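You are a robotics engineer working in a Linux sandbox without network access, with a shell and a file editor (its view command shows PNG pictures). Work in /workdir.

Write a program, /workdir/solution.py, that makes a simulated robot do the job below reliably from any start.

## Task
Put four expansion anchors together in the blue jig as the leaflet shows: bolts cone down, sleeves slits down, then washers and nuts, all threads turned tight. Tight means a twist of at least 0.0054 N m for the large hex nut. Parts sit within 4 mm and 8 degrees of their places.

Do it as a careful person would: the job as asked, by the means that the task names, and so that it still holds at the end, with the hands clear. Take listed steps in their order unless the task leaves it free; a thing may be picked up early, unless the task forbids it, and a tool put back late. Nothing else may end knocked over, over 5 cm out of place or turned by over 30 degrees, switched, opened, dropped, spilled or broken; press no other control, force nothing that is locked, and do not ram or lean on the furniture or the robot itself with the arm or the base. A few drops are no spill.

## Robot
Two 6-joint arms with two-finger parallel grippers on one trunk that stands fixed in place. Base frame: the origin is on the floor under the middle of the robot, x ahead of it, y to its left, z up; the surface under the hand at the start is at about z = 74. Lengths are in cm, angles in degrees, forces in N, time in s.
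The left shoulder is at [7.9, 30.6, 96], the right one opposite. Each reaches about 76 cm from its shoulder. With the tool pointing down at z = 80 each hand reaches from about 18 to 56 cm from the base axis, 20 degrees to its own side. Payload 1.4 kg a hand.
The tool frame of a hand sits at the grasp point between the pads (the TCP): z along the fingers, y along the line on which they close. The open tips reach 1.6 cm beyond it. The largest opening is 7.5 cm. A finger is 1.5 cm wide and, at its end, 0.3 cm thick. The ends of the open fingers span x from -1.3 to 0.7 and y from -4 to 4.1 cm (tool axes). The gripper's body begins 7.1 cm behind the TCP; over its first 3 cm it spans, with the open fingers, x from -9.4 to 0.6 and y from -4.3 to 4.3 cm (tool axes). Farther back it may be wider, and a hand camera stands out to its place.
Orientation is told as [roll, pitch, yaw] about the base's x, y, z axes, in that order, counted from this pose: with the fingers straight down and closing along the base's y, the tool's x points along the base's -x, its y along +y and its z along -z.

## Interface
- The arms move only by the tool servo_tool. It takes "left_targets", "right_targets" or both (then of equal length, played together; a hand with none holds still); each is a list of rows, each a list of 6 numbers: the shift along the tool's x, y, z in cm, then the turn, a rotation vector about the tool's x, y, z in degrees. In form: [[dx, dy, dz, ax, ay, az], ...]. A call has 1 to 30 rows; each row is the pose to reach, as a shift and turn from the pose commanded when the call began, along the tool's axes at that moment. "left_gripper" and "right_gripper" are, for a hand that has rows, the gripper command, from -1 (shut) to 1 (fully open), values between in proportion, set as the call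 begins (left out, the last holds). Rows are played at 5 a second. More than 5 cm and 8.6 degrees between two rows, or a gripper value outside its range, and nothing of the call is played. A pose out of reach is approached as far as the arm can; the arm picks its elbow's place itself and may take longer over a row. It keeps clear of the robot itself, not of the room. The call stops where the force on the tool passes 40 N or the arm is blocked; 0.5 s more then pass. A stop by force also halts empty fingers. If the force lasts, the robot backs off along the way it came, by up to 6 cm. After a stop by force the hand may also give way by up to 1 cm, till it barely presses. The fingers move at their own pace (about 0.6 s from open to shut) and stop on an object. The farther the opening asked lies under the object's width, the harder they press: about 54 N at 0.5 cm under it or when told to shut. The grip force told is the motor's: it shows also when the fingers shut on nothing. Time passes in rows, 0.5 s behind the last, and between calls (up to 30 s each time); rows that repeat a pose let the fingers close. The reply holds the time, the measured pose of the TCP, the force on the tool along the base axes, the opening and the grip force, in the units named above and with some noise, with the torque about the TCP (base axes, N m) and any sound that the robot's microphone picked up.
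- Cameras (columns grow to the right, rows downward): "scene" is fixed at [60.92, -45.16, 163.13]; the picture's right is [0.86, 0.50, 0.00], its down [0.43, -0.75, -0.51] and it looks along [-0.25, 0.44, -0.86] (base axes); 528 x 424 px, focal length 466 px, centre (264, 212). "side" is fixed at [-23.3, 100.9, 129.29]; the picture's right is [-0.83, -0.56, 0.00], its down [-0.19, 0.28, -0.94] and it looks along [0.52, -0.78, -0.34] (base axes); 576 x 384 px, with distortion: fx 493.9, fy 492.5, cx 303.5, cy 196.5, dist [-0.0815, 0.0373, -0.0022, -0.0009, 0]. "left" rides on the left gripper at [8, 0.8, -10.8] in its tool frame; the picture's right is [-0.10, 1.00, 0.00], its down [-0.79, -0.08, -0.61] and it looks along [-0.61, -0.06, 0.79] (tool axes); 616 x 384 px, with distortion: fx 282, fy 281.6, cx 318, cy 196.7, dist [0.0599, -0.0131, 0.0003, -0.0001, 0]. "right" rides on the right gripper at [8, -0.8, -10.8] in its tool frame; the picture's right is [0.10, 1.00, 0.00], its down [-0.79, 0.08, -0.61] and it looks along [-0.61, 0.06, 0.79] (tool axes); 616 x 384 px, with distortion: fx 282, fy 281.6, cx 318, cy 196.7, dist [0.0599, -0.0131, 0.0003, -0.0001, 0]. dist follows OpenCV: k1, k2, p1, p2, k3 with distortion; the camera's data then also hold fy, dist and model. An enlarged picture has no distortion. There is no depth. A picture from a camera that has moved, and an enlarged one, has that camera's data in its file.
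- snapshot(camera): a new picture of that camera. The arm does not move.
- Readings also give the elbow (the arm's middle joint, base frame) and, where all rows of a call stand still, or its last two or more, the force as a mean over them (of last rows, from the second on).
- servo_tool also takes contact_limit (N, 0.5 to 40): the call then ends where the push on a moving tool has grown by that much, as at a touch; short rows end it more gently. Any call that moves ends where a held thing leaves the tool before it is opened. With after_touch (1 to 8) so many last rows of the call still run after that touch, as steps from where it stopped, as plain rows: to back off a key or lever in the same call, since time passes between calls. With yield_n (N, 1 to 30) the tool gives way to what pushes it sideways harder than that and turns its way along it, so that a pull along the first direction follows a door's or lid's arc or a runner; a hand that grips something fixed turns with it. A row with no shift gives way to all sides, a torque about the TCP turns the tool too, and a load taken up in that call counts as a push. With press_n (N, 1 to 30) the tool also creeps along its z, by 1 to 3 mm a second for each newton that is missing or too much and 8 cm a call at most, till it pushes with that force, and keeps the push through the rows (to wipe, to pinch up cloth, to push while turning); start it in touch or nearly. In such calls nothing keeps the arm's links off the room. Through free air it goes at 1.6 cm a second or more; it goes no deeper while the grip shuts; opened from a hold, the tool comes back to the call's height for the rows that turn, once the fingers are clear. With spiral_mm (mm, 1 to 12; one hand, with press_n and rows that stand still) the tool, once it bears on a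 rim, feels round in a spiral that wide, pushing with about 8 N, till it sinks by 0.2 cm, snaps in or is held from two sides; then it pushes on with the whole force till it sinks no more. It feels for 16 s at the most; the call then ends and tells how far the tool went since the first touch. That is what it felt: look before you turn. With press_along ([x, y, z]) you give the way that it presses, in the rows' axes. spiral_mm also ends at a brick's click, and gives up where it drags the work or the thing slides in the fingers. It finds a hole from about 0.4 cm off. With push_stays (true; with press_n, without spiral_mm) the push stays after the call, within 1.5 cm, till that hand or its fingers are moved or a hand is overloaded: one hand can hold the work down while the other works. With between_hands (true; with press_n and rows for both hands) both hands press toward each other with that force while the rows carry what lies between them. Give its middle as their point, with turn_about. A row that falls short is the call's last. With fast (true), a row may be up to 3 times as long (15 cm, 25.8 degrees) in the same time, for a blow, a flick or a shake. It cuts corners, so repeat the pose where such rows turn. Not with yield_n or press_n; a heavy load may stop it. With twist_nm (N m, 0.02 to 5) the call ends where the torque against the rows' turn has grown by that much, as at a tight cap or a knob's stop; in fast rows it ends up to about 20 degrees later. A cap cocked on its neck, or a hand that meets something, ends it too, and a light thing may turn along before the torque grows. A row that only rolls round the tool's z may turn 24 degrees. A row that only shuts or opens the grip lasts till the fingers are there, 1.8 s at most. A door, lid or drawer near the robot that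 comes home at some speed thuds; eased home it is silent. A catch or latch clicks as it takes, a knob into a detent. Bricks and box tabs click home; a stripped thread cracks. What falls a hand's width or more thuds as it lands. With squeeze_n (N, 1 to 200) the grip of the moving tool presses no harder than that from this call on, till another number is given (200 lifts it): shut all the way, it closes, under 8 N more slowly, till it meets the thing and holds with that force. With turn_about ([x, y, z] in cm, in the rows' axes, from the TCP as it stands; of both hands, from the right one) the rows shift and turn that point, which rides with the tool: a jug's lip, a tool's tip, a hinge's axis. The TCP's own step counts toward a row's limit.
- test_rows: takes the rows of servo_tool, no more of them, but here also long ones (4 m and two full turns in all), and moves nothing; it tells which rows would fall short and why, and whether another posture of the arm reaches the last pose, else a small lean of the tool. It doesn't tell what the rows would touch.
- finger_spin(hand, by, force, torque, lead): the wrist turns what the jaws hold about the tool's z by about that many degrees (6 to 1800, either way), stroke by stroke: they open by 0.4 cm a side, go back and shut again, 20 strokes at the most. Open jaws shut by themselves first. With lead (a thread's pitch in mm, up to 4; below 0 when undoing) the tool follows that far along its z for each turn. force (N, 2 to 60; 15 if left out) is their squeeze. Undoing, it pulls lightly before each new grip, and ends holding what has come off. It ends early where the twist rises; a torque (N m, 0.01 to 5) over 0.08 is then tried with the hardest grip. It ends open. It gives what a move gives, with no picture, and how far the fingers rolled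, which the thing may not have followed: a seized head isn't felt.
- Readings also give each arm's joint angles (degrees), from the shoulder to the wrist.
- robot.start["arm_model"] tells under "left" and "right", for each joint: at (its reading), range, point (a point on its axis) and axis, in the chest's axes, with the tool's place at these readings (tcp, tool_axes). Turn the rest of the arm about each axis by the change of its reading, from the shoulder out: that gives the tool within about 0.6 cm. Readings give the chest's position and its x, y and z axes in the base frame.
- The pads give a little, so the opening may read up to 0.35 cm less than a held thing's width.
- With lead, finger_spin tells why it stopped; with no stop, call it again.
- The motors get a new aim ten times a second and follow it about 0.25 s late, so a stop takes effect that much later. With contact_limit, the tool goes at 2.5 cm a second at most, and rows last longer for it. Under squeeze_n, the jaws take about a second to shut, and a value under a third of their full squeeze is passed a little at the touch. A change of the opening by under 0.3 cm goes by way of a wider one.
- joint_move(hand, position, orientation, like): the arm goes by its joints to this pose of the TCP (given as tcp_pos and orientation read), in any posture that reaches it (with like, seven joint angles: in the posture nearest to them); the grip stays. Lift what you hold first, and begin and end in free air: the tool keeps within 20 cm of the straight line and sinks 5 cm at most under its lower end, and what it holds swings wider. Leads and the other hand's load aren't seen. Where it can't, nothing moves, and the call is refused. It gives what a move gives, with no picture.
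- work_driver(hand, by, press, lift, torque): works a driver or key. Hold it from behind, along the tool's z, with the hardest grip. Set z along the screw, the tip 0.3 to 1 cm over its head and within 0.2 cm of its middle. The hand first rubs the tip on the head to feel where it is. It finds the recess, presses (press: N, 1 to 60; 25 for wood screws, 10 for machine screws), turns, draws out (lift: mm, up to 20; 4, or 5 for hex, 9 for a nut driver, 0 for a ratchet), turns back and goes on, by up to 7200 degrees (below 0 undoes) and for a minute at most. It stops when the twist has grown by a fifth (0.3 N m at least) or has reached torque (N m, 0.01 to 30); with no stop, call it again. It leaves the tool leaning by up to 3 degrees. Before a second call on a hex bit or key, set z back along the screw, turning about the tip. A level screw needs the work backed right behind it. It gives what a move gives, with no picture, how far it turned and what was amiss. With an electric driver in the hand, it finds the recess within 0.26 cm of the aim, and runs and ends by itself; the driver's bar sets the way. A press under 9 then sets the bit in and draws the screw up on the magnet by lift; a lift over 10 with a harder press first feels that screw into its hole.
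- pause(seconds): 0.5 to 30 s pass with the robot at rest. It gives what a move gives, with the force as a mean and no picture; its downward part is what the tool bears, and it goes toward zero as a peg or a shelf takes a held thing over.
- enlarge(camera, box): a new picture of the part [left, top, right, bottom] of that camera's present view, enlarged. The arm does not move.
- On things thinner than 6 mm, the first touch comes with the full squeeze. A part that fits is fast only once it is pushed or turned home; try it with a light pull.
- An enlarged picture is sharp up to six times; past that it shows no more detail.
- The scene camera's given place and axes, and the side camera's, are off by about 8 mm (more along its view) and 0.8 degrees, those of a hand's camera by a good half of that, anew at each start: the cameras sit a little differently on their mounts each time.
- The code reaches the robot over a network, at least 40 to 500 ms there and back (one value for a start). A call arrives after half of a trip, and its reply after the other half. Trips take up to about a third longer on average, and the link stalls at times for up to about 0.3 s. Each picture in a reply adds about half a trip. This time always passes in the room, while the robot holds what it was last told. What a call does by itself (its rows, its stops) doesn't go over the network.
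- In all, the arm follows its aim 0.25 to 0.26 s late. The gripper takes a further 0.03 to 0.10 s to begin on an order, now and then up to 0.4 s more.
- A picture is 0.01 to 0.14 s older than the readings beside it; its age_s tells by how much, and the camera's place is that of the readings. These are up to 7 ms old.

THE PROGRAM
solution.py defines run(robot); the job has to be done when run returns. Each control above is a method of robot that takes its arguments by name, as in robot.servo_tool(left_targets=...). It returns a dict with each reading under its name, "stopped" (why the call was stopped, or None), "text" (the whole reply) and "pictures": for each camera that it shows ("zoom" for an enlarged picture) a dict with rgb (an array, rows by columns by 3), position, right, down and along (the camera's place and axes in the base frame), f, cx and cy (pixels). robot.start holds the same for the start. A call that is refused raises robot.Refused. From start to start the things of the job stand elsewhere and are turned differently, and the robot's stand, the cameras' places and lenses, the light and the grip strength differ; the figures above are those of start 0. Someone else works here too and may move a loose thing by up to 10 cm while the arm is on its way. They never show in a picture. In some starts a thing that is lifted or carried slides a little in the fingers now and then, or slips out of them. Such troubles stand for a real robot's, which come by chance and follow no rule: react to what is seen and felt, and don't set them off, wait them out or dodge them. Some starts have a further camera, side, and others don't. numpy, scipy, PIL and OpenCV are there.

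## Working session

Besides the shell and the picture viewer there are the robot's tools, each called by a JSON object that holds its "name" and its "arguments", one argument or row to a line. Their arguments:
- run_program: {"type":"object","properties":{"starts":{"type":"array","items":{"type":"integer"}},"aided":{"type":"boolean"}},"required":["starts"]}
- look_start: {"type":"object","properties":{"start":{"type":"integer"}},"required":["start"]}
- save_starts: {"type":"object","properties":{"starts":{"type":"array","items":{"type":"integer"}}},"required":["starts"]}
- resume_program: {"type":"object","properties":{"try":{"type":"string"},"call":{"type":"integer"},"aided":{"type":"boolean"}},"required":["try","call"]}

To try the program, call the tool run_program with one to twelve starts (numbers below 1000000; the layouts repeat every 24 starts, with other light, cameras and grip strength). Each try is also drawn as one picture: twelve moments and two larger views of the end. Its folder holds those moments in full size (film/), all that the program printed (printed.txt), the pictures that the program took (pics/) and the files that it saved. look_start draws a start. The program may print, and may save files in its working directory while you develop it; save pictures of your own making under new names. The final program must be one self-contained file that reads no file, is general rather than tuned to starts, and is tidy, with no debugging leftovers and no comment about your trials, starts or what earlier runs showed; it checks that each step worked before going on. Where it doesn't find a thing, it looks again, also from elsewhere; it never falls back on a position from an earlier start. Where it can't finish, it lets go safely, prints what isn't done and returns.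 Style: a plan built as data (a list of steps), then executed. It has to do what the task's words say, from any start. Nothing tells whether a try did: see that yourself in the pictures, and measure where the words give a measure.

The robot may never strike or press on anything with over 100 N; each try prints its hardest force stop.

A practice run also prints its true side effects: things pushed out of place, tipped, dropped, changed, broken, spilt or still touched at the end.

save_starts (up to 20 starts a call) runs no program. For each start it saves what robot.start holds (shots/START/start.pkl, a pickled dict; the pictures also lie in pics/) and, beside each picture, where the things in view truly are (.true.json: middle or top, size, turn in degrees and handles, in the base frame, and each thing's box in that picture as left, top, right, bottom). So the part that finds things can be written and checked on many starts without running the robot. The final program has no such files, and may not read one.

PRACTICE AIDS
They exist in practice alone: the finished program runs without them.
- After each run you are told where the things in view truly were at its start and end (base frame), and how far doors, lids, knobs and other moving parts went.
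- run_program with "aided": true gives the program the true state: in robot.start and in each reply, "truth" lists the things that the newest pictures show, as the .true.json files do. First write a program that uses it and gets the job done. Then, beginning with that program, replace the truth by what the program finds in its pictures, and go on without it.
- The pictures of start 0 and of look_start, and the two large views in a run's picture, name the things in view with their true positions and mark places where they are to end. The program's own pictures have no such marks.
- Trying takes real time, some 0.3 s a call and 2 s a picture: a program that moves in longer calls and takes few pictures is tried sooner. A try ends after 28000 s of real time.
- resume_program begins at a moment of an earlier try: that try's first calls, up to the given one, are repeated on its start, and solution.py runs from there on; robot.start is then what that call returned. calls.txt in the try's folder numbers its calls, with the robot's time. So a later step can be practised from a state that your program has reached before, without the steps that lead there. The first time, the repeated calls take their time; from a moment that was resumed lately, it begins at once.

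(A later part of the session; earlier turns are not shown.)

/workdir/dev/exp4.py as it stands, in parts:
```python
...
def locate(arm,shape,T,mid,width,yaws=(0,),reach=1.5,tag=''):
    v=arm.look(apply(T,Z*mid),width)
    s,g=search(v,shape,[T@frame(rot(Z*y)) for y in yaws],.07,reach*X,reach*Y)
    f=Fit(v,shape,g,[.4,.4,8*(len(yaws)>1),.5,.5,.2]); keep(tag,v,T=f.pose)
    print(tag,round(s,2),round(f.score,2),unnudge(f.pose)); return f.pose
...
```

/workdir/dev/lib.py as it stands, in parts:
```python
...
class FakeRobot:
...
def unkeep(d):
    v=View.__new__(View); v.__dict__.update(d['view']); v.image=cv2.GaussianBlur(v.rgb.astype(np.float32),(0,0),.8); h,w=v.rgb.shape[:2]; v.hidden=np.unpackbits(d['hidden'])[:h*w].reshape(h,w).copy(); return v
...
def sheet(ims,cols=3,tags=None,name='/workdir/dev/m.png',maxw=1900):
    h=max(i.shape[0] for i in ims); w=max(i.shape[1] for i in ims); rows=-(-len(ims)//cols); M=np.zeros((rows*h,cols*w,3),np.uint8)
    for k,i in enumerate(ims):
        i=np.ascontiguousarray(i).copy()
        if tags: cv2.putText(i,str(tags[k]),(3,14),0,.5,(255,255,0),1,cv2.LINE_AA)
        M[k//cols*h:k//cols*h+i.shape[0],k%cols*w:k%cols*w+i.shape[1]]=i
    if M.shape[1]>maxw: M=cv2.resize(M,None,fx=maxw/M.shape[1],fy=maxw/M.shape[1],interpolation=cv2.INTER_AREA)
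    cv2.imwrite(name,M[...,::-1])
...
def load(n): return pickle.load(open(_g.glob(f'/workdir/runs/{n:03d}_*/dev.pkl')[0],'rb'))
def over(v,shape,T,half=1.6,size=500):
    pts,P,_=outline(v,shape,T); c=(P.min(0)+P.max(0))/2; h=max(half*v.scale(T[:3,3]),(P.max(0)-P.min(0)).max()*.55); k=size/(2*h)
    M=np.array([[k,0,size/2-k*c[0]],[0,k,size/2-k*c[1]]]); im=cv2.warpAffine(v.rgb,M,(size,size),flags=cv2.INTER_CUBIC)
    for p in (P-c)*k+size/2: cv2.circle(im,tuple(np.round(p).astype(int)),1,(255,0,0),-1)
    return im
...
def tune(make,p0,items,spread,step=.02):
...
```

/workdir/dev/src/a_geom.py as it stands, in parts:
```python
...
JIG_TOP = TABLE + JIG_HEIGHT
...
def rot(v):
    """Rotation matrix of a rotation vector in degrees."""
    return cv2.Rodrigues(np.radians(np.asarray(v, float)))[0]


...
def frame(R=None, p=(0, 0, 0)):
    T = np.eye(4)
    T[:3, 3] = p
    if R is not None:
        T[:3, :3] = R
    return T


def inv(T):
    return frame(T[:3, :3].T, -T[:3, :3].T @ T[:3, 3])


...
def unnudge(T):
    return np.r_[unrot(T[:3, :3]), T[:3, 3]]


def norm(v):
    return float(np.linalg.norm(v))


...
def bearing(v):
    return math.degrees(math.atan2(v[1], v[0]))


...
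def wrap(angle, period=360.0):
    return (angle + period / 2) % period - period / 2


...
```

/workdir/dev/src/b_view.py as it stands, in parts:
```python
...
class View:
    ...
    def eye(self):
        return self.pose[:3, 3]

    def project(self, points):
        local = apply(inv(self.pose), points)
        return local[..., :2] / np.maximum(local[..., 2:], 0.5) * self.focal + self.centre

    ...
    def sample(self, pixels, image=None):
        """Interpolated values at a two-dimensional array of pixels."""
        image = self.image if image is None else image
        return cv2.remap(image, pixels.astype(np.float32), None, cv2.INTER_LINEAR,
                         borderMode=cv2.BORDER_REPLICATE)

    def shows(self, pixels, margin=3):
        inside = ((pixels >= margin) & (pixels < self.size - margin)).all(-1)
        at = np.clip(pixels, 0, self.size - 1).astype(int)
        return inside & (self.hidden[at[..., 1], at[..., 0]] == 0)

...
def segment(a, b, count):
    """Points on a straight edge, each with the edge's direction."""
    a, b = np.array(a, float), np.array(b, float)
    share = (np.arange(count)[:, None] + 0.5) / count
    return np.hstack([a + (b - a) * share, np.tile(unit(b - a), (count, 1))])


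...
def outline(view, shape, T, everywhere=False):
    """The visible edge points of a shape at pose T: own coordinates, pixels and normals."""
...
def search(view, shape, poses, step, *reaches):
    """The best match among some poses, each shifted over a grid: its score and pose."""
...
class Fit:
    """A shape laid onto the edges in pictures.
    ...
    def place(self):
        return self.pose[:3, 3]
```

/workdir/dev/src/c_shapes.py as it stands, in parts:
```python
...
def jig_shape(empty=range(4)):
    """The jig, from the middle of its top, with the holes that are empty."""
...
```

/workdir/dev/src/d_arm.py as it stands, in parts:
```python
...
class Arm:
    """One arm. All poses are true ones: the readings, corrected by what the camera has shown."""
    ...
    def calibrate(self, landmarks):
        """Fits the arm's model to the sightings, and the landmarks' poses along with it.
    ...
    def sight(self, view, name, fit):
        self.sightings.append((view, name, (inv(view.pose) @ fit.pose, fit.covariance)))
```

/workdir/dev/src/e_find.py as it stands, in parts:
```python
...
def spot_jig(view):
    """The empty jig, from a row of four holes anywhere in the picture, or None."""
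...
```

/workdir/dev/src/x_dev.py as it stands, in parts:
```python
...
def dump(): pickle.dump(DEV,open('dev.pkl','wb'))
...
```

```bash
cd /workdir && cat dev/exp2.py; echo -------; cat dev/exp4.py; echo ------; cat dev/exp5.py; echo -----; cat dev/exp6.py
```

```text
def run(robot):
    st=_Start(pickle.load(open('/workdir/shots/0/start.pkl','rb')))
    L,R=Arm(st,'left'),Arm(st,'right'); c=pickle.load(open('/workdir/runs/007_start0/cal.pkl','rb'))
    for a in(L,R):
        a.robot=robot; a.errors,a.mount,a.seat=c[a.side]; a.take(robot.start); a.resume()
    jig=c['jig']; off=np.array([-.13,.87,0])
    try:
        L.look(); R.look()
        for k,(bx,by) in enumerate([(40.1,31.3),(44.6,31.6)]):
            B=frame(rot(Z*94.6),np.array([bx,by,76.0])+off)   # x toward the cone
            Rg=B[:3,:3]@attitude(0,40)
            G=frame(Rg,apply(B,(-0.3,0,-1.15))-Rg@[.48,0,TIP])
            H=shifted(G,Z*5)
            L.swing(shifted(G,Z*12),gap=2.8); L.line(H); L.settle(H); say(L,'hover')
            keep('hover',L.look(),T=B); keep('hoverz',L.look(B[:3,3],8),T=B)
            L.line(shifted(G,Z*2),1); L.settle(shifted(G,Z*2)); keep('lowz',L.look(B[:3,3],8),T=B)
            L.line(G,.7); L.settle(G); say(L,'at')
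            L.grip(0); say(L,'shut'); held=inv(L.tool)@B
            keep('held',L.look(B[:3,3],8),T=B)
            L.line(shifted(G,Z*12),1.5); say(L,'lift')
            hole=apply(jig,(HOLES[k],0,0))
            Rb=rot(Z*-135)@rot(Y*90)@rot(X*180)
            Rb=max([rot(Z*b)@rot(Y*90) for b in range(0,360,5)],key=lambda r:L.ease(frame(r,hole+Z*5.2)@inv(held)))
            P=frame(Rb,hole+Z*4.5)@inv(held); print('ease',L.ease(P),P[:3,2])
            L.swing(shifted(P,Z*8)); L.line(shifted(P,Z*.8),1.5); L.settle(shifted(P,Z*.8)); say(L,'over')
            keep('over',L.look(),T=L.tool@held); keep('overz',L.look(hole+Z*4,10),T=L.tool@held)
            if k==0:
                V=facing(R,hole+Z*2,22,range(90,181,15),(30,45,60)); print('ease',R.ease(V)); R.swing(V)
            keep('watch',R.look(),T=L.tool@held); keep('watchz',R.look(hole+Z*3,10),T=L.tool@held)
            print(tr(robot,'bolt')[k], (L.tool@held)[:3,3]-off)
            ok=L.line(shifted(P,-Z*2.2),.4,contact_limit=8); say(L,f'in {ok}'); print((L.tool@held)[:3,3])
            keep('inz',R.look(hole+Z*3,10))
            L.grip(3); L.line(shifted(L.tool,-5*L.tool[:3,2]+2*Z)); L.line(shifted(L.tool,8*Z))
            keep('donez',R.look(hole+Z*3,10))
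        L.swing(frame(attitude(0),(30,32,96)))
        stash(L,R,jig=jig)
    finally: dump()
-------
def root_in(T,cols):
    """doubts given as (turn vector | shift vector) in world axes -> own axes"""
    R=T[:3,:3].T
    return np.array([np.r_[R@np.array(t,float),R@np.array(s,float)] for t,s in cols]).T
O=np.zeros(3)
def locate(arm,shape,T,mid,width,yaws=(0,),reach=1.5,tag=''):
    v=arm.look(apply(T,Z*mid),width)
    s,g=search(v,shape,[T@frame(rot(Z*y)) for y in yaws],.07,reach*X,reach*Y)
    f=Fit(v,shape,g,[.4,.4,8*(len(yaws)>1),.5,.5,.2]); keep(tag,v,T=f.pose)
    print(tag,round(s,2),round(f.score,2),unnudge(f.pose)); return f.pose
def settle(self, T, point=(0, 0, TIP), within=0.05, tries=6):
    log=[]
    for _ in range(tries):
        miss = apply(T, point) - apply(self.tool, point); log.append(np.round(miss*100).astype(int))
        if norm(miss * [1, 1, 0.6]) < within: break
        self.lag = np.clip(self.lag + 0.85 * miss, -1.0, 1.0)
        self.play([T])
    print('   settle',*log,'lag',self.lag)
Arm.settle=settle
TIPS=lambda eye:(lambda e:e[e[:,2]>8.5])(BOLT(eye))
def put(arm,shape,held,top,heading,lean,gap,width,mid,tag,jig):
    Rt=attitude(heading,lean)
    P=frame(Rt,top+Z*gap-Rt@held[:3,3])
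    arm.swing(shifted(P,Z*2),floor=arm.place[2]); arm.line(P,1.5)
    v=arm.look(); k=int(np.argmin([norm(apply(jig,(h,0,6.4))-top) for h in HOLES]))
    s,g=search(v,jig_shape((2,3)),[jig],.1,.5*X,.5*Y,Z*.4); f=Fit(v,jig_shape((2,3)),g,[.5,.5,.5,.5,.5,.5]); top=apply(f.pose,(HOLES[k],0,6.4)); print('jig',round(f.score,2),unnudge(f.pose),top); keep('wide',v,T=f.pose,top=top)
    for k in range(3):
        v=arm.look(top+Z*mid,width); A=v.tool[:3,:3]; T=v.tool@held
        s,g=search(v,shape,[T],.05,.3*A[:,0],.3*A[:,2],.05*A[:,1])
        f=Fit(v,shape,T,root_in(T,[(A[:,1]*3,O),(A[:,0]*.7,O),(A[:,2]*.7,O),(O,A[:,0]*.2),(O,A[:,2]*.2),(O,A[:,1]*.04)]),start=g)
        held=inv(v.tool)@f.pose
        B=frame(None,top-9*Z)
        s2,g=search(v,TIPS,[B],.04,.5*X,.5*Y); b=Fit(v,TIPS,g,[.1,.1,0,.3,.3,.03]); top=apply(b.pose,9*Z)
        keep(tag,v,T=f.pose,B=b.pose)
        err=top+Z*gap-f.place; tilt=np.degrees(np.cross(f.pose[:3,2],Z))
        print(tag,'part',round(s,2),round(f.score,2),held[:3,3],'tilt',tilt,'bolt',round(s2,2),round(b.score,2),top,'err',err)
        if norm(err[:2])<.07: break
        Rt=rot(tilt*(norm(tilt)>1.5))@A
        P=frame(Rt,top+Z*gap-Rt@held[:3,3]); arm.line(P,1); arm.settle(P,held[:3,3],within=.05,tries=4)
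    P=frame(arm.tool[:3,:3],top-arm.tool[:3,:3]@held[:3,3])
    arm.line(shifted(P,Z*.3),.6); arm.settle(shifted(P,Z*.3),held[:3,3],within=.05); keep('low',arm.look(top,4.5))
    return P,held,top
def run(robot):
    robot=Logged(robot,145)
    st=_Start(pickle.load(open('/workdir/shots/0/start.pkl','rb')))
    L,R=Arm(st,'left'),Arm(st,'right'); c=pickle.load(open('/workdir/runs/007_start0/cal.pkl','rb'))
    for a in(L,R):
        a.robot=robot; a.errors,a.mount,a.seat=c[a.side]; a.take(robot.start); a.resume()
    jig=frame(rot(Z*92.1),(27.1,4.2,77.4)); off=np.array([-.13,.6,0])
    try:
        L.look(); R.look()
        R.swing(shifted(R.tool,Z*10))
        for h,l,d in[(90,0,24),(30,20,24),(0,0,24),(60,30,25),(130,10,24)]:
            V=viewpoint(jig[:3,3]-Y*3+Z*2,h,l,d)
            if R.ease(V)<3: continue
            R.swing(V); v=R.look(); s,g=search(v,jig_shape((2,3)),[jig],.12,X,Y,Z*.6); f=Fit(v,jig_shape((2,3)),g,[1,1,1,.5,.5,.5]); print(round(s,2),round(f.score,2),unnudge(f.pose)); R.sight(v,'jig',f)
        jig=R.calibrate({'jig':(jig,.3,.1)})['jig']; print(R.errors,R.misses)
        for k,sy in enumerate((-16.1,-20.7)):
            top=apply(jig,(HOLES[k],0,6.4))
            S=frame(None,np.array([51.8,sy,74.4])+off); Rg=attitude(15,15)
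            G=lambda S:frame(Rg,apply(S,Z*4.6)-Rg@[-.2,0,TIP])
            R.swing(shifted(G(S),Z*12),gap=3.4); R.line(shifted(G(S),Z*5)); S=locate(R,SLEEVE,S,4,9,tag='sleeve')
            R.line(shifted(G(S),Z*2.5),1.5); R.line(G(S),1); R.settle(G(S),within=.1); held=inv(R.tool)@S; R.grip(0); say(R,'shut'); held[1,3]=0
            R.line(shifted(G(S),Z*14))
            P,held,top=put(R,SLEEVE,held,top,55,15,2.0,10,3.5,'sl',jig)
            R.line(shifted(P,-Z*1.2),.4); say(R,f'in {P[2,3]:.2f}')
            R.line(shifted(P,-Z*6.8),1); say(R,'deep'); R.grip(3.4); R.line(shifted(P,Z*3)); keep('done',R.look(top,6))
            print(short(tr(robot,'sleeve'))[k:k+1])
            W=frame(None,np.array([45.8,sy,75.25])+off); Rg=attitude(80,0)
            G=lambda S:frame(Rg,apply(S,Z*-.3)-Rg@[-.2,0,TIP])
            R.swing(shifted(G(W),Z*12),gap=3.8); R.line(shifted(G(W),Z*3)); W=locate(R,WASHER,W,0,5,tag='washer')
            R.line(shifted(G(W),Z*1.5),1.5); R.line(G(W),.7); R.settle(G(W),within=.07); held=inv(R.tool)@W; say(R,'at'); R.grip(0,squeeze_n=15); say(R,'shut'); held[1,3]=0
            R.line(shifted(G(W),Z*12))
            P,held,top=put(R,WASHER,held,top,55,0,3.0,5,1.5,'wa',jig)
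            R.line(shifted(P,-Z*.9),.4); say(R,f'in {P[2,3]:.2f}'); keep('in',R.look(top,4.5))
            R.grip(3.8,squeeze_n=200); R.line(shifted(P,Z*3)); keep('done',R.look(top,4.5))
            print(short(tr(robot,'washer'))[k:k+1])
        top=apply(jig,(HOLES[0],0,6.4))
        N=frame(rot(Z*10),np.array([34.5,-28.7,74.])+off)
        R.swing(frame(attitude(0),(34.5,-28,88)),gap=3.4); R.line(frame(attitude(0),(34.5,-28,79)))
        N=locate(R,nut_shape,N,.5,5,range(0,60,10),tag='nut'); Rg=attitude(bearing(N[:3,0])+60*round((10-bearing(N[:3,0]))/60))
        N=frame(rot(Z*bearing(-Rg[:,0])),N[:3,3])
        G=frame(Rg,N[:3,3]+Z*.15-Rg@[-.2,0,TIP]); R.line(shifted(G,Z*3)); R.settle(shifted(G,Z*3),within=.1)
        N=locate(R,nut_shape,N,.5,5,(0,0.1),.5,tag='nut'); G=frame(Rg,N[:3,3]+Z*.15-Rg@[-.2,0,TIP])
        R.line(G,.7); R.settle(G,within=.07); held=inv(R.tool)@N; say(R,'at'); R.grip(0); say(R,'shut'); held[1,3]=0
        R.line(shifted(G,Z*13))
        P,held,top=put(R,nut_shape,held,top,55,0,3,5.5,2,'nu',jig)
        say(R,'low')
        stash(L,R,jig=jig,P=P,held=held,top=top,n=robot.n)
    finally: dump()
------
def nuts(robot,cam='right'):
    ts=robot.snapshot(camera=cam)['truth']
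    return [(t['name'][-4:],t['centre'][2],t['yaw'],t['tilt']) for t in ts if abs(t['centre'][1]+6.4)<2 and t['centre'][2]>76]
def nutpose(arm,top,z,yaws=range(0,60,6)):
    v=arm.look(top,4.5)
    s,g=search(v,nut_shape,[frame(rot(Z*y),(top[0],top[1],z)) for y in yaws],.05,.6*X,.6*Y)
    f=Fit(v,nut_shape,g,[1,1,5,.3,.3,.3]); W=lambda e:(lambda q:q[np.hypot(q[:,0],q[:,1])>1])(WASHER(e))
    v2=v.without(apply(f.pose,np.vstack([ring(1.08,0,12),ring(1.08,1,12)])[:,:3]))
    w=Fit(v2,W,frame(None,(*f.place[:2],top[2]-1.2)),[1,1,0,.05,.05,.3],(10,8,5,3,2))
    keep('nut',v,T=f.pose,W=w.pose); print('   nut',round(s,2),round(f.score,2),unnudge(f.pose),'washer',round(w.score,2),w.place,'gap',round(f.place[2]-w.place[2]-.25,3)); return f.pose
def run(robot):
    robot=Logged(robot,360)
    L,R,d=revive(robot,'/workdir/runs/011_start0/state.pkl'); P,held,top=d['P'],d['held'],d['top']; R.resume()
    try:
        for k,kw in enumerate([dict(by=240),dict(by=240),dict(by=240),dict(by=240,torque=.01),dict(by=240,torque=.03),dict(by=240,torque=.2)]):
            R.line(shifted(R.tool,Z*1.5),1); N=nutpose(R,top,83.0)
            Rg=attitude(bearing(N[:3,0])+60*round((100-bearing(N[:3,0]))/60))
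            G=frame(Rg,N[:3,3]+Z*.4-Rg@[0,0,TIP]); R.line(shifted(G,Z*1.5)); R.line(G,.7); R.settle(G,within=.1); say(R,'at'); print(R.joints)
            R.take(robot.finger_spin(hand='right',lead=1.75,**kw)); R.resume(); say(R,f'spin {kw}'); print(R.joints,nuts(robot))
        R.line(shifted(R.tool,Z*1.5),1); N=nutpose(R,top,83.0)
    finally: dump()
-----
def nuts(robot,cam='right'):
    ts=robot.snapshot(camera=cam)['truth']
    d={t['name'][-4:]:t for t in ts if abs(t['centre'][1]+6.4)<2 and t['centre'][2]>76}
    return 'off',np.array(d[' nut']['centre'])-d['sher']['centre'],'boltz',d['bolt']['centre'][2],'tilt',d['bolt']['tilt'],d[' nut']['tilt'],'yaw',d['bolt']['yaw'],d[' nut']['yaw']
def about(T,p,deg): return frame(p=p)@frame(rot(Z*deg))@frame(p=-np.asarray(p))@T
def run(robot):
    robot=Logged(robot,342)
    L,R,d=revive(robot,'/workdir/runs/011_start0/state.pkl'); P,held,top=d['P'],d['held'],d['top']
    try:
        P=about(P,top,45)
        for off,press in[((.4,0),.8),((0,-.3),.8),((.25,0),.8),((0,.2),.8),((0,0),.1),((0,0),.8)]:
            Q=shifted(P,(*off,0)); c=top+(*off,0); print('--',off,press)
            R.line(shifted(Q,Z*.6),1); R.settle(shifted(Q,Z*.6),held[:3,3],within=.07)
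            R.line(shifted(Q,-Z*press),.3); print('pressed',round(R.place[2]-P[2,3],2),R.force[2],*nuts(robot))
            R.play([about(shifted(Q,-Z*press),c,-a) for a in list(range(8,121,8))+[120]]); print('turned',round(R.place[2]-P[2,3],2),*nuts(robot))
            Q2=about(Q,c,-120); R.line(shifted(Q2,Z*.8),.3); print('tug',round(R.place[2]-P[2,3],2),*nuts(robot)); keep('tug',R.look(top,4.5))
            R.play([about(shifted(Q,Z*.8),c,-a) for a in range(112,-17,-8)]); R.line(shifted(Q,Z*1.0)); print('undone',*nuts(robot))
    finally: dump()
```

View /workdir/start0/pics/000_scene.png

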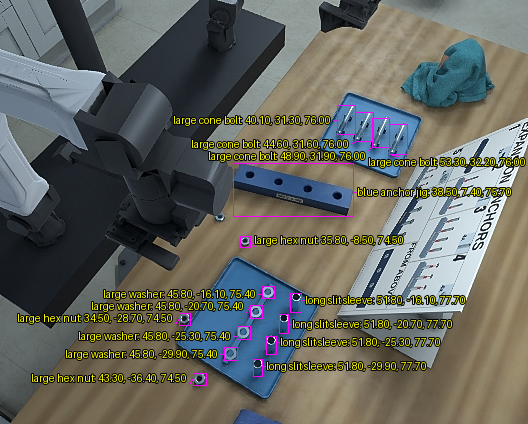

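```bash
cd /workdir && python3 -c "
import json
for t in json.load(open('shots/0/pics/000_scene.true.json')) if True else []: print(t)
" 2>&1 | cut -c1-260 | head -40; ls shots/0 shots/0/pics; cat dev/t7.py; python3 dev/t7.py
```

```text
time_s
things
shots/0:
pics
start.pkl

shots/0/pics:
000_left.json
000_left.png
000_left.true.json
000_right.json
000_right.png
000_right.true.json
000_scene.json
000_scene.png
000_scene.true.json
000_side.json
000_side.png
000_side.true.json
import json,glob,pickle,numpy as np
np.set_printoptions(suppress=True,precision=0,linewidth=200)
for n in range(24):
    th={}
    for f in glob.glob(f'shots/{n}/pics/*.true.json'):
        d=json.load(open(f)); 
        L=d if isinstance(d,list) else d.get('things',d)
        for t in L: th[(t['name'],tuple(np.round(t['centre'],1)))]=t
    T=list(th.values())
    j=[t for t in T if 'jig' in t['name']][0]
    c=np.array(j['centre'][:2]); u=np.array([np.cos(np.radians(j['yaw'])),np.sin(np.radians(j['yaw']))])
    H=[c+u*h for h in(-9.9,9.9)]
    def ds(P,b): 
        d=[np.linalg.norm(np.array(p[:2])-b) for p in P]; return f'{min(d):.0f}-{max(d):.0f}'
    g=lambda s:[t['centre'] for t in T if s in t['name']]
    l,r=np.array([6,30.]),np.array([6,-30.])
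    print(n,'jig',c,int(j['yaw']),'L',ds(H,l),'R',ds(H,r),'| bolts',np.mean(g('bolt'),0)[:2],'L',ds(g('bolt'),l),'| wash',np.mean(g('washer'),0)[:2],'L',ds(g('washer'),l),'R',ds(g('washer'),r),'| sl L',ds(g('sleeve'),l),'R',ds(g('sleeve'),r),'| nuts',*[np.array(p[:2]) for p in g('nut')])
0 jig [38.  7.] 14 L 34-47 R 42-58 | bolts [47. 32.] L 34-47 | wash [ 46. -23.] L 61-72 R 40-42 | sl L 65-75 R 46-48 | nuts [ 43. -36.] [36. -8.] [ 34. -29.]
1 jig [36. 37.] 177 L 22-41 R 71-78 | bolts [46. 55.] L 42-53 | wash [45. -3.] L 47-56 R 44-52 | sl L 52-60 R 50-57 | nuts [38. 27.] [36. 15.] [ 38. -19.]
2 jig [42. 12.] 94 L 36-46 R 49-63 | bolts [41. 43.] L 32-44 | wash [ 41. -13.] L 50-61 R 36-42 | sl L 54-64 R 42-47 | nuts [31.  2.] [ 52. -15.] [30. -8.]
3 jig [39. 18.] -84 L 32-40 R 51-66 | bolts [51. 45.] L 41-54 | wash [ 50. -13.] L 57-66 R 45-50 | sl L 62-70 R 50-55 | nuts [55. 16.] [64. -9.] [53.  2.]
4 jig [36. 18.] -33 L 23-42 R 57-57 | bolts [41. 40.] L 30-43 | wash [ 41. -18.] L 54-65 R 35-40 | sl L 58-68 R 41-45 | nuts [ 52. -24.] [26.  0.] [46.  3.]
5 jig [32. 21.] -75 L 24-34 R 51-65 | bolts [46. 50.] L 39-51 | wash [46. -8.] L 51-60 R 43-50 | sl L 56-64 R 49-55 | nuts [48. 15.] [ 39. -20.] [49. 20.]
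6 jig [42. 24.] 142 L 28-46 R 65-66 | bolts [46. 49.] L 39-50 | wash [46. -8.] L 51-60 R 43-49 | sl L 55-64 R 48-54 | nuts [24. -2.] [32. -2.] [39.  5.]
7 jig [35. 28.] 173 L 19-39 R 62-69 | bolts [46. 46.] L 37-49 | wash [ 47. -12.] L 54-64 R 42-48 | sl L 59-68 R 48-53 | nuts [ 33. -20.] [ 31. -13.] [52. 16.]
8 jig [43. 30.] 170 L 27-46 R 67-74 | bolts [51. 49.] L 43-55 | wash [51. -7.] L 54-63 R 48-53 | sl L 58-67 R 54-59 | nuts [45. 12.] [59.  8.] [36. -9.]
9 jig [34. 12.] 180 L 26-42 R 46-57 | bolts [46. 47.] L 37-50 | wash [46. -8.] L 51-60 R 43-49 | sl L 55-64 R 48-54 | nuts [36. 33.] [53. 15.] [ 31. -13.]
10 jig [40. 11.] -168 L 32-46 R 46-61 | bolts [47. 48.] L 38-50 | wash [46. -8.] L 51-60 R 43-49 | sl L 55-64 R 48-54 | nuts [ 27. -20.] [ 60. -14.] [32.  1.]
11 jig [51.  8.] 78 L 48-53 R 51-67 | bolts [50. 37.] L 39-51 | wash [ 51. -18.] L 61-71 R 45-49 | sl L 65-75 R 51-54 | nuts [31.  4.] [ 36. -14.] [38. 13.]
12 jig [30. -5.] 92 L 34-51 R 28-42 | bolts [46. 48.] L 38-50 | wash [46. -8.] L 51-60 R 43-49 | sl L 55-64 R 48-54 | nuts [41.  9.] [50.  4.] [53. 12.]
13 jig [42. 18.] -148 L 32-45 R 51-69 | bolts [52. 41.] L 41-54 | wash [ 50. -18.] L 60-70 R 45-49 | sl L 65-74 R 51-54 | nuts [ 34. -15.] [48.  6.] [ 62. -26.]
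14 jig [37. 21.] -4 L 23-42 R 56-65 | bolts [46. 37.] L 34-47 | wash [ 46. -18.] L 57-68 R 40-44 | sl L 62-71 R 46-50 | nuts [50.  8.] [37. -0.] [ 29. -26.]
15 jig [38. 17.] 90 L 32-39 R 49-65 | bolts [51. 48.] L 42-55 | wash [50. -8.] L 54-63 R 46-52 | sl L 59-67 R 52-58 | nuts [ 49. -23.] [58. 12.] [46. 14.]
16 jig [37.  2.] 125 L 32-52 R 44-47 | bolts [52. 34.] L 39-52 | wash [ 51. -23.] L 64-75 R 45-47 | sl L 69-79 R 51-53 | nuts [52. -2.] [ 66. -22.] [ 43. -32.]
17 jig [42. 15.] -167 L 31-47 R 50-65 | bolts [51. 46.] L 41-54 | wash [ 51. -12.] L 57-67 R 47-52 | sl L 61-71 R 53-57 | nuts [ 41. -26.] [44.  4.] [ 65. -11.]
18 jig [34. 16.] -114 L 32-33 R 44-63 | bolts [46. 42.] L 35-48 | wash [ 44. -13.] L 53-63 R 40-45 | sl L 57-67 R 46-51 | nuts [ 57. -21.] [40.  0.] [28. -9.]
19 jig [40. 18.] -169 L 28-45 R 52-66 | bolts [51. 37.] L 39-52 | wash [ 51. -18.] L 61-71 R 45-49 | sl L 65-75 R 51-54 | nuts [ 29. -10.] [55.  7.] [48. -2.]
20 jig [41.  6.] -16 L 33-51 R 47-56 | bolts [45. 38.] L 34-47 | wash [ 46. -18.] L 57-68 R 40-44 | sl L 62-71 R 46-50 | nuts [44. 20.] [ 30. -26.] [47. -3.]
21 jig [30. 21.] 129 L 18-35 R 53-61 | bolts [47. 46.] L 38-50 | wash [ 46. -13.] L 54-64 R 41-46 | sl L 58-68 R 47-52 | nuts [50.  6.] [ 65. -12.] [ 57. -13.]
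22 jig [39. 28.] 103 L 31-37 R 59-74 | bolts [41. 56.] L 38-49 | wash [40. -3.] L 43-53 R 40-48 | sl L 48-57 R 45-53 | nuts [48. 32.] [24. -9.] [26. 20.]
23 jig [43. 24.] 81 L 38-38 R 57-75 | bolts [46. 49.] L 38-50 | wash [46. -8.] L 51-60 R 43-49 | sl L 55-64 R 48-54 | nuts [31. 24.] [56.  6.] [44.  4.]
```

```bash
cd /workdir && ls runs | tail -8; cat > dev/t11.py <<'E'
exec(open('/workdir/dev/lib.py').read())
ims=[];tags=[]
for n in (3,17,22):
    D=pickle.load(open(f'/workdir/runs/015_start{n}/dev.pkl','rb'))
    for i,d in enumerate(D):
        if d['tag']=='survey': ims.append(d['view']['rgb']); tags.append(f"{n}:{i} {d['side']}")
print(len(ims))
sheet(ims,3,tags,maxw=1848)
E
python3 dev/t11.py; tail -12 runs/015_start3/printed.txt | cut -c1-200
```

```text
013_start0
014_start0
015_start1
015_start11
015_start16
015_start17
015_start22
015_start3
15
[-1.38 -0.42  0.48  0.87 -0.62  2.94  0.02  0.07  0.44 -0.14  0.05 -0.    0.21 -0.01  0.21 -0.18  0.2   0.05] [2.26 0.92 0.24 0.26 0.95 0.07]
Traceback (most recent call last):
  File "solution.py", line 825, in run
    R.swing(viewpoint((x,y,74),0,l,35)); keep('survey',R.look(),side='right')
    ~~~~~~~^^^^^^^^^^^^^^^^^^^^^^^^^^^^
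  File "solution.py", line 585, in swing
    raise Trouble(f"the {self.side} hand does not reach {np.round(T[:3, 3], 1)}")
<run_path>.Trouble: the right hand does not reach [47.2 -5.  94.5]
```

View /workdir/dev/m.png

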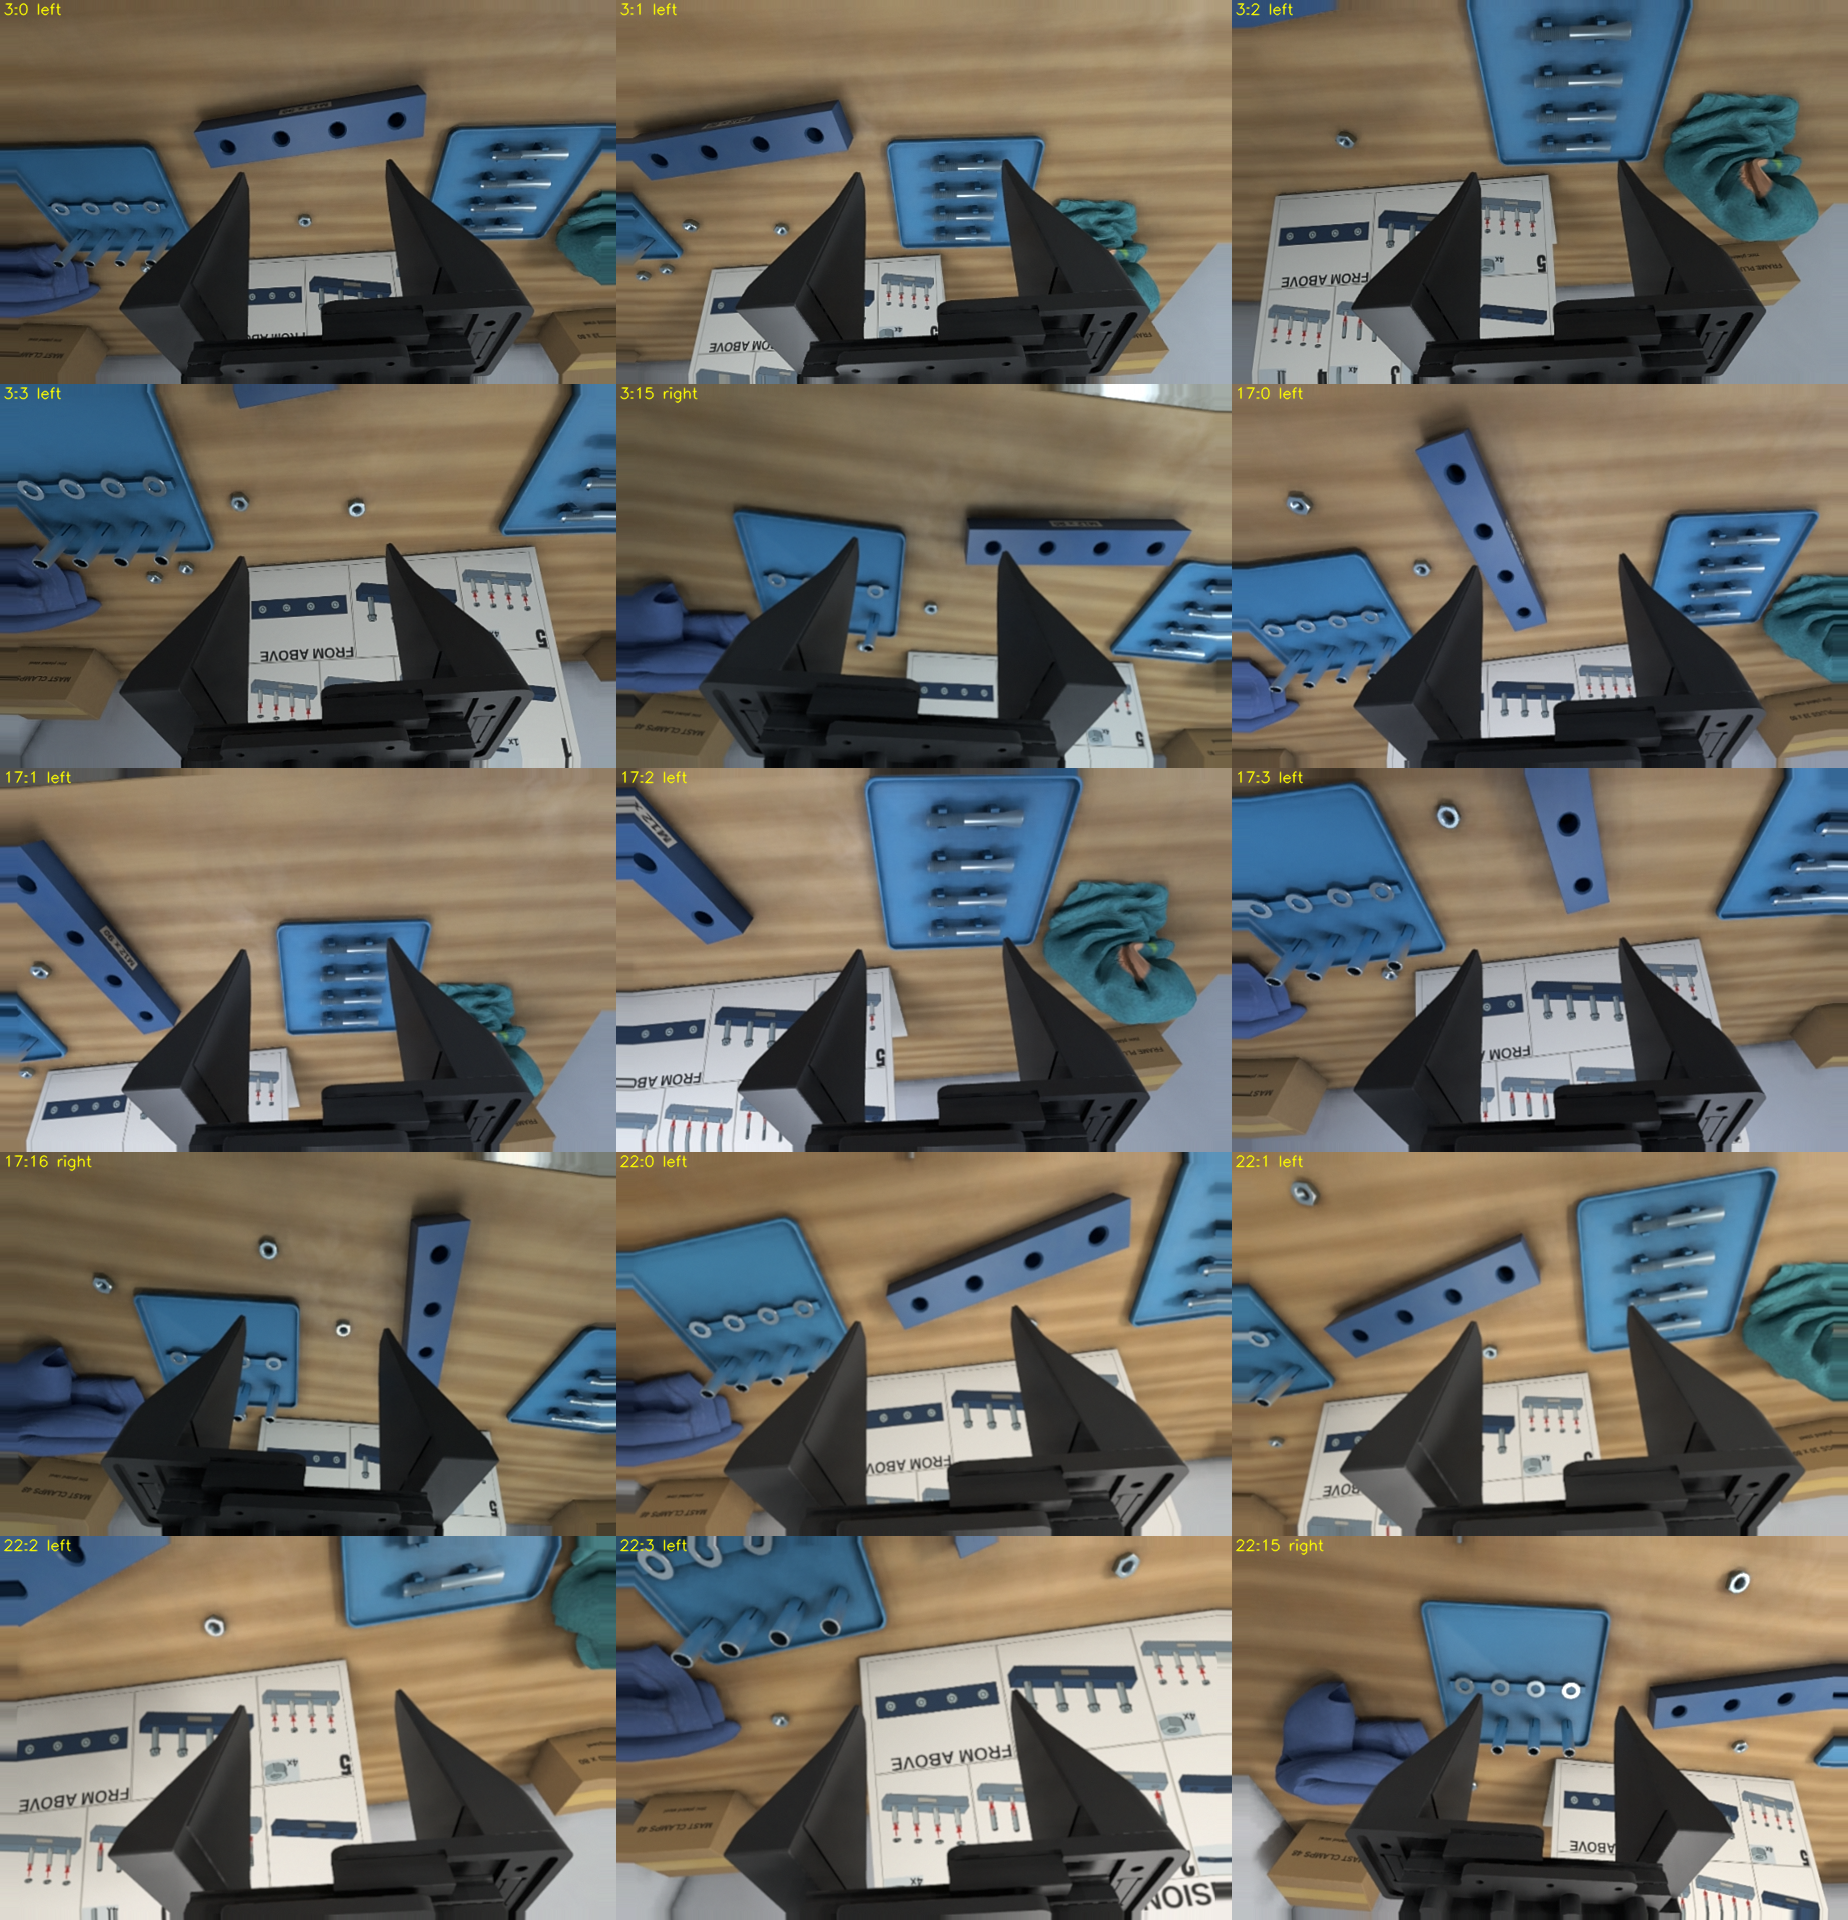

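```bash
cd /workdir && cat > dev/t12.py <<'E'
exec(open('/workdir/dev/lib.py').read())
import json
out={}
for n in (1,3,11,16,17,22):
    D=pickle.load(open(f'/workdir/runs/015_start{n}/dev.pkl','rb')); rb=FakeRobot(n); L=Arm(rb,'left')
    vs=[unkeep(d) for d in D if d['side']=='left']
    L.seat=L.mount=inv(vs[0].tool)@vs[0].pose; jig=None
    for v in vs:
        f=spot_jig(v)
        if f is None: continue
        if jig is None: jig=frame(rot(Z*bearing(f.pose[:3,0])),(*f.place[:2],JIG_TOP))
        if abs(wrap(bearing(f.pose[:3,0])-bearing(jig[:3,0])))>90: f=Fit(v,jig_shape(),f.pose@frame(rot(Z*180)),[3,2,2,.5,.5,.5],(2,2))
        L.sight(v,'jig',f)
    t=time.time(); jig=L.calibrate({'jig':(jig,10,3)})['jig']; print(n,len(vs),len(L.sightings),unnudge(jig),round(time.time()-t,1))
    for v in vs: L.locate(v)
    out[n]=dict(jig=jig,views=[dict(view={k:x for k,x in v.__dict__.items() if k not in('image','hidden')},hidden=np.packbits(v.hidden)) for v in vs])
pickle.dump(out,open('dev/surv.pkl','wb'))
ims=[]
xs,ys=np.meshgrid(np.arange(80,10,-.2),np.arange(72,-45,-.2),indexing='ij'); P=np.stack([xs,ys,0*xs+74.5],-1)
for n,o in out.items():
    best=np.zeros(xs.shape); M=np.zeros(xs.shape+(3,),np.uint8)
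    for d in o['views']:
        v=unkeep(d); px=v.project(P); w=v.shows(px)*(v.eye[2]-74)/np.linalg.norm(P-v.eye,axis=-1)**2
        c=v.sample(px,v.rgb); M[w>best]=c[w>best]; best=np.maximum(best,w)
    ims.append(M)
sheet(ims,3,list(out))
E
python3 dev/t12.py; python3 - <<'E'
import json,glob
for n in range(24):
    d=json.load(open(f'/workdir/shots/{n}/pics/000_scene.true.json'))['things']
    print(n,{k:sorted({(t['tilt'],t['yaw']) for t in d if k in t['name']}) for k in('sleeve','bolt')} if n<4 else {k:sorted({t['tilt'] for t in d if k in t['name']}) for k in('sleeve','nut','washer')},end='; ')
print(d[0])
E
```

```text
1 11 7 [ 0.    0.   -2.83 35.59 37.12 77.4 ] 1.6
3 12 8 [  0.     0.   -84.71  39.34  18.12  77.4 ] 2.1
11 10 6 [ 0.    0.   77.19 52.22  8.18 77.4 ] 2.1
16 14 5 [  0.     0.   -56.09  36.16   1.61  77.4 ] 1.6
17 11 8 [ 0.    0.   12.85 40.53 15.13 77.4 ] 2.8
22 13 8 [  0.     0.   -76.6   38.91  28.21  77.4 ] 2.6
0 {'sleeve': [(0, -90.0), (0, -70.0), (0, -50.0), (0, -30.0)], 'bolt': [(90, -176.0), (90, 4.0)]}; 1 {'sleeve': [(0, -88.0), (0, -68.0), (0, -48.0), (0, -28.0)], 'bolt': [(90, -176.0), (90, 3.0)]}; 2 {'sleeve': [(0, -90.0), (0, -70.0), (0, -50.0), (0, -30.0)], 'bolt': [(90, -1.0), (90, 179.0)]}; 3 {'sleeve': [(0, -93.0), (0, -73.0), (0, -53.0), (0, -33.0)], 'bolt': [(90, -3.0), (90, 178.0)]}; 4 {'sleeve': [0], 'nut': [0], 'washer': [0]}; 5 {'sleeve': [0], 'nut': [0], 'washer': [0]}; 6 {'sleeve': [0], 'nut': [0], 'washer': [0]}; 7 {'sleeve': [0], 'nut': [0], 'washer': [0]}; 8 {'sleeve': [0], 'nut': [0], 'washer': [0]}; 9 {'sleeve': [0], 'nut': [0], 'washer': [0]}; 10 {'sleeve': [0], 'nut': [0], 'washer': [0]}; 11 {'sleeve': [0], 'nut': [0], 'washer': [0]}; 12 {'sleeve': [0], 'nut': [0], 'washer': [0]}; 13 {'sleeve': [0], 'nut': [0], 'washer':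 [0]}; 14 {'sleeve': [0], 'nut': [0], 'washer': [0]}; 15 {'sleeve': [0], 'nut': [0], 'washer': [0]}; 16 {'sleeve': [0], 'nut': [0], 'washer': [0]}; 17 {'sleeve': [0], 'nut': [0], 'washer': [0]}; 18 {'sleeve': [0], 'nut': [0], 'washer': [0]}; 19 {'sleeve': [0], 'nut': [0], 'washer': [0]}; 20 {'sleeve': [0], 'nut': [0], 'washer': [0]}; 21 {'sleeve': [0], 'nut': [0], 'washer': [0]}; 22 {'sleeve': [0], 'nut': [0], 'washer': [0]}; 23 {'sleeve': [0], 'nut': [0], 'washer': [0]}; {'name': 'blue anchor jig', 'centre': [42.6, 24.5, 75.7], 'size': [26.0, 5.0, 3.4], 'yaw': 81.0, 'tilt': 0, 'foot_top_z': [74.0, 77.4], 'box': [165, 231, 300, 328]}
```

View /workdir/dev/m.png

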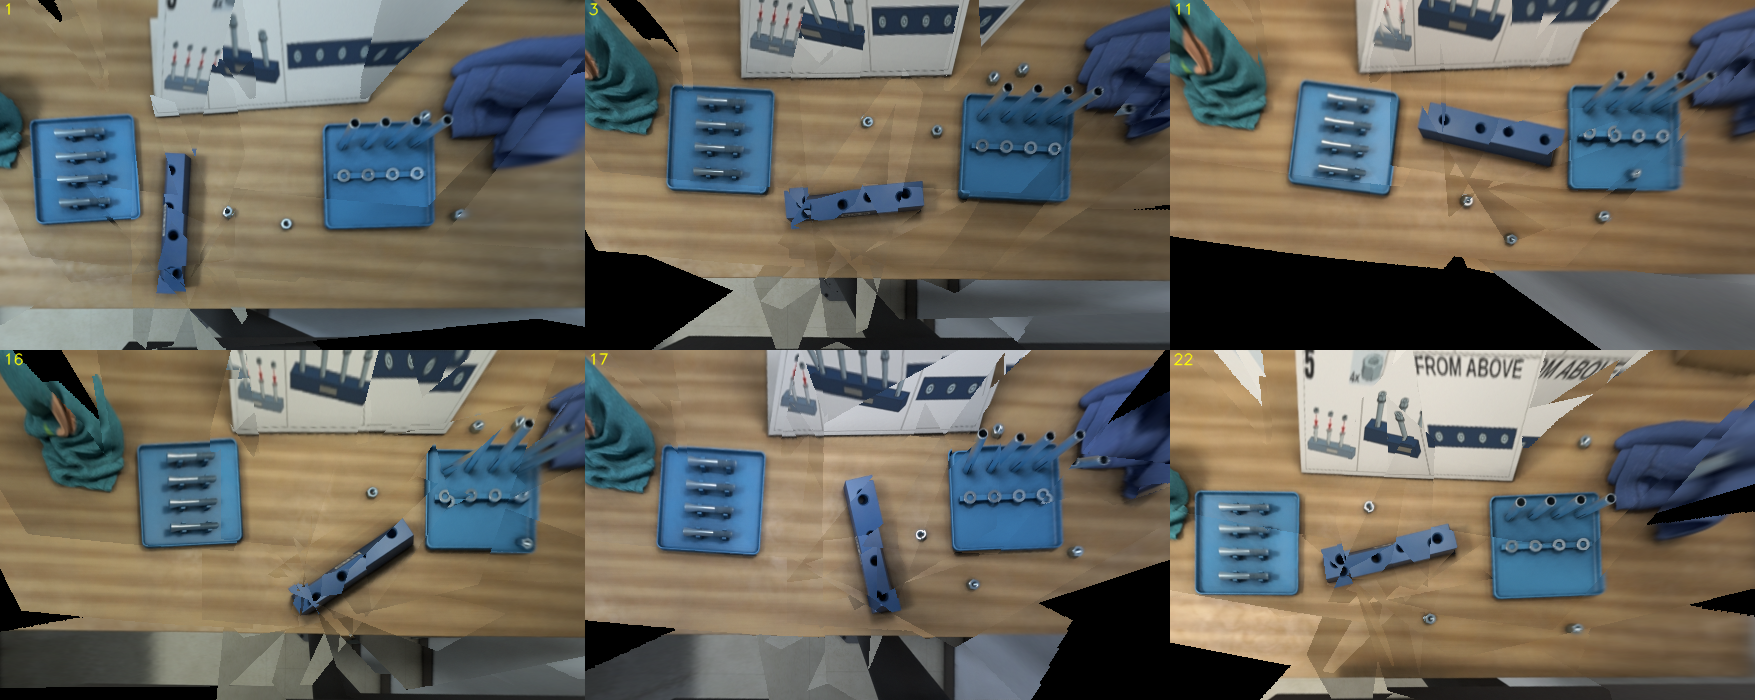

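```bash
cd /workdir && cat > dev/t13.py <<'E'
exec(open('/workdir/dev/lib.py').read())
S=pickle.load(open('dev/surv.pkl','rb'))
import json
def tray_make(a,b,h):
    def shape(eye):
        edges=[]
        for s in(-1,1):
            z=0 if s*eye[0]>a else h; edges.append(segment((s*a,1.3-b,z),(s*a,b-1.3,z),30))
            z=0 if s*eye[1]>b else h; edges.append(segment((1.3-a,s*b,z),(a-1.3,s*b,z),30))
        return np.vstack(edges)
    return shape
items={'bolt':[],'washer':[]}
for n,o in S.items():
    th=[t for f in _g.glob(f'shots/{n}/pics/*.true.json') for t in json.load(open(f))['things']]
    off=o['jig'][:2,3]-[t for t in th if 'jig' in t['name']][0]['centre'][:2]
    for k in items:
        P=np.unique([t['centre'][:2] for t in th if k in t['name']],axis=0); c=P.mean(0)+off
        for i,d in enumerate(o['views']):
            v=unkeep(d); T=frame(None,(*c,74)); sh=tray_make(10.3,10.3,1)
            if len(outline(v,sh,T)[0])<100: continue
            s,g=search(v,sh,[T@frame(rot(Z*y)) for y in range(-8,9,2)],.3,2*X,2*Y)
            f=Fit(v,sh,g,[.3,.3,2,.5,.5,.1]); print(n,k,i,round(s,2),round(f.score,2),f.count,unnudge(f.pose)[2:],f.place[:2]-c)
            if f.score>.5: items[k].append((v,f.pose))
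for k in items:
    p,c,Ts=tune(tray_make,(10.3,10.3,1.0),items[k],[.3,.3,2,.5,.5,.05],.1); print(k,p,c)
    items[k]=[(v,T,p) for (v,_),T in zip(items[k],Ts)]
sheet([over(v,tray_make(*p),T,size=600) for k in items for v,T,p in items[k][:3]],3)
E
python3 dev/t13.py
```

```text
1 bolt 1 0.56 0.62 102 [ 3.52 46.08 54.59 73.99] [ 0.39 -0.22]
1 bolt 7 0.54 0.53 103 [ 3.32 46.19 54.13 74.02] [ 0.5  -0.69]
1 bolt 9 0.6 0.77 112 [ 3.59 46.12 55.37 73.99] [0.43 0.55]
3 bolt 9 0.54 0.86 100 [-2.72 53.36 45.44 74.01] [1.98 0.51]
3 washer 10 0.54 0.62 120 [  1.5   50.3  -15.39  74.  ] [ 0.16 -2.01]
11 bolt 1 0.61 0.83 100 [-7.44 51.94 37.1  73.97] [-0.06  0.19]
11 washer 4 0.49 0.51 120 [ -0.44  53.24 -19.55  73.97] [ 0.92 -1.53]
11 washer 9 0.44 0.51 120 [ -1.13  53.42 -19.37  73.99] [ 1.09 -1.35]
16 washer 10 0.46 0.59 103 [ -0.45  50.19 -25.64  74.01] [ 0.23 -2.35]
16 washer 13 0.45 0.76 120 [ -0.34  49.42 -23.5   74.04] [-0.54 -0.21]
17 bolt 8 0.57 0.59 114 [-3.39 49.79 46.96 74.01] [0.43 0.29]
17 bolt 10 0.64 0.72 118 [-3.31 50.02 47.15 73.95] [0.66 0.47]
17 washer 7 0.55 0.78 102 [  2.23  49.91 -11.48  74.04] [-0.22 -0.11]
22 bolt 1 0.6 0.59 108 [-0.42 41.62 56.8  74.01] [0.38 0.59]
22 bolt 7 0.57 0.78 100 [-0.59 41.52 56.   74.01] [ 0.28 -0.21]
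22 bolt 9 0.54 0.66 104 [-0.56 41.7  56.91 73.96] [0.47 0.7 ]
bolt [ 9.88 10.42  1.07] 0.43761110630640737
washer [10.57 10.18  1.1 ] 0.6237397388971201
```

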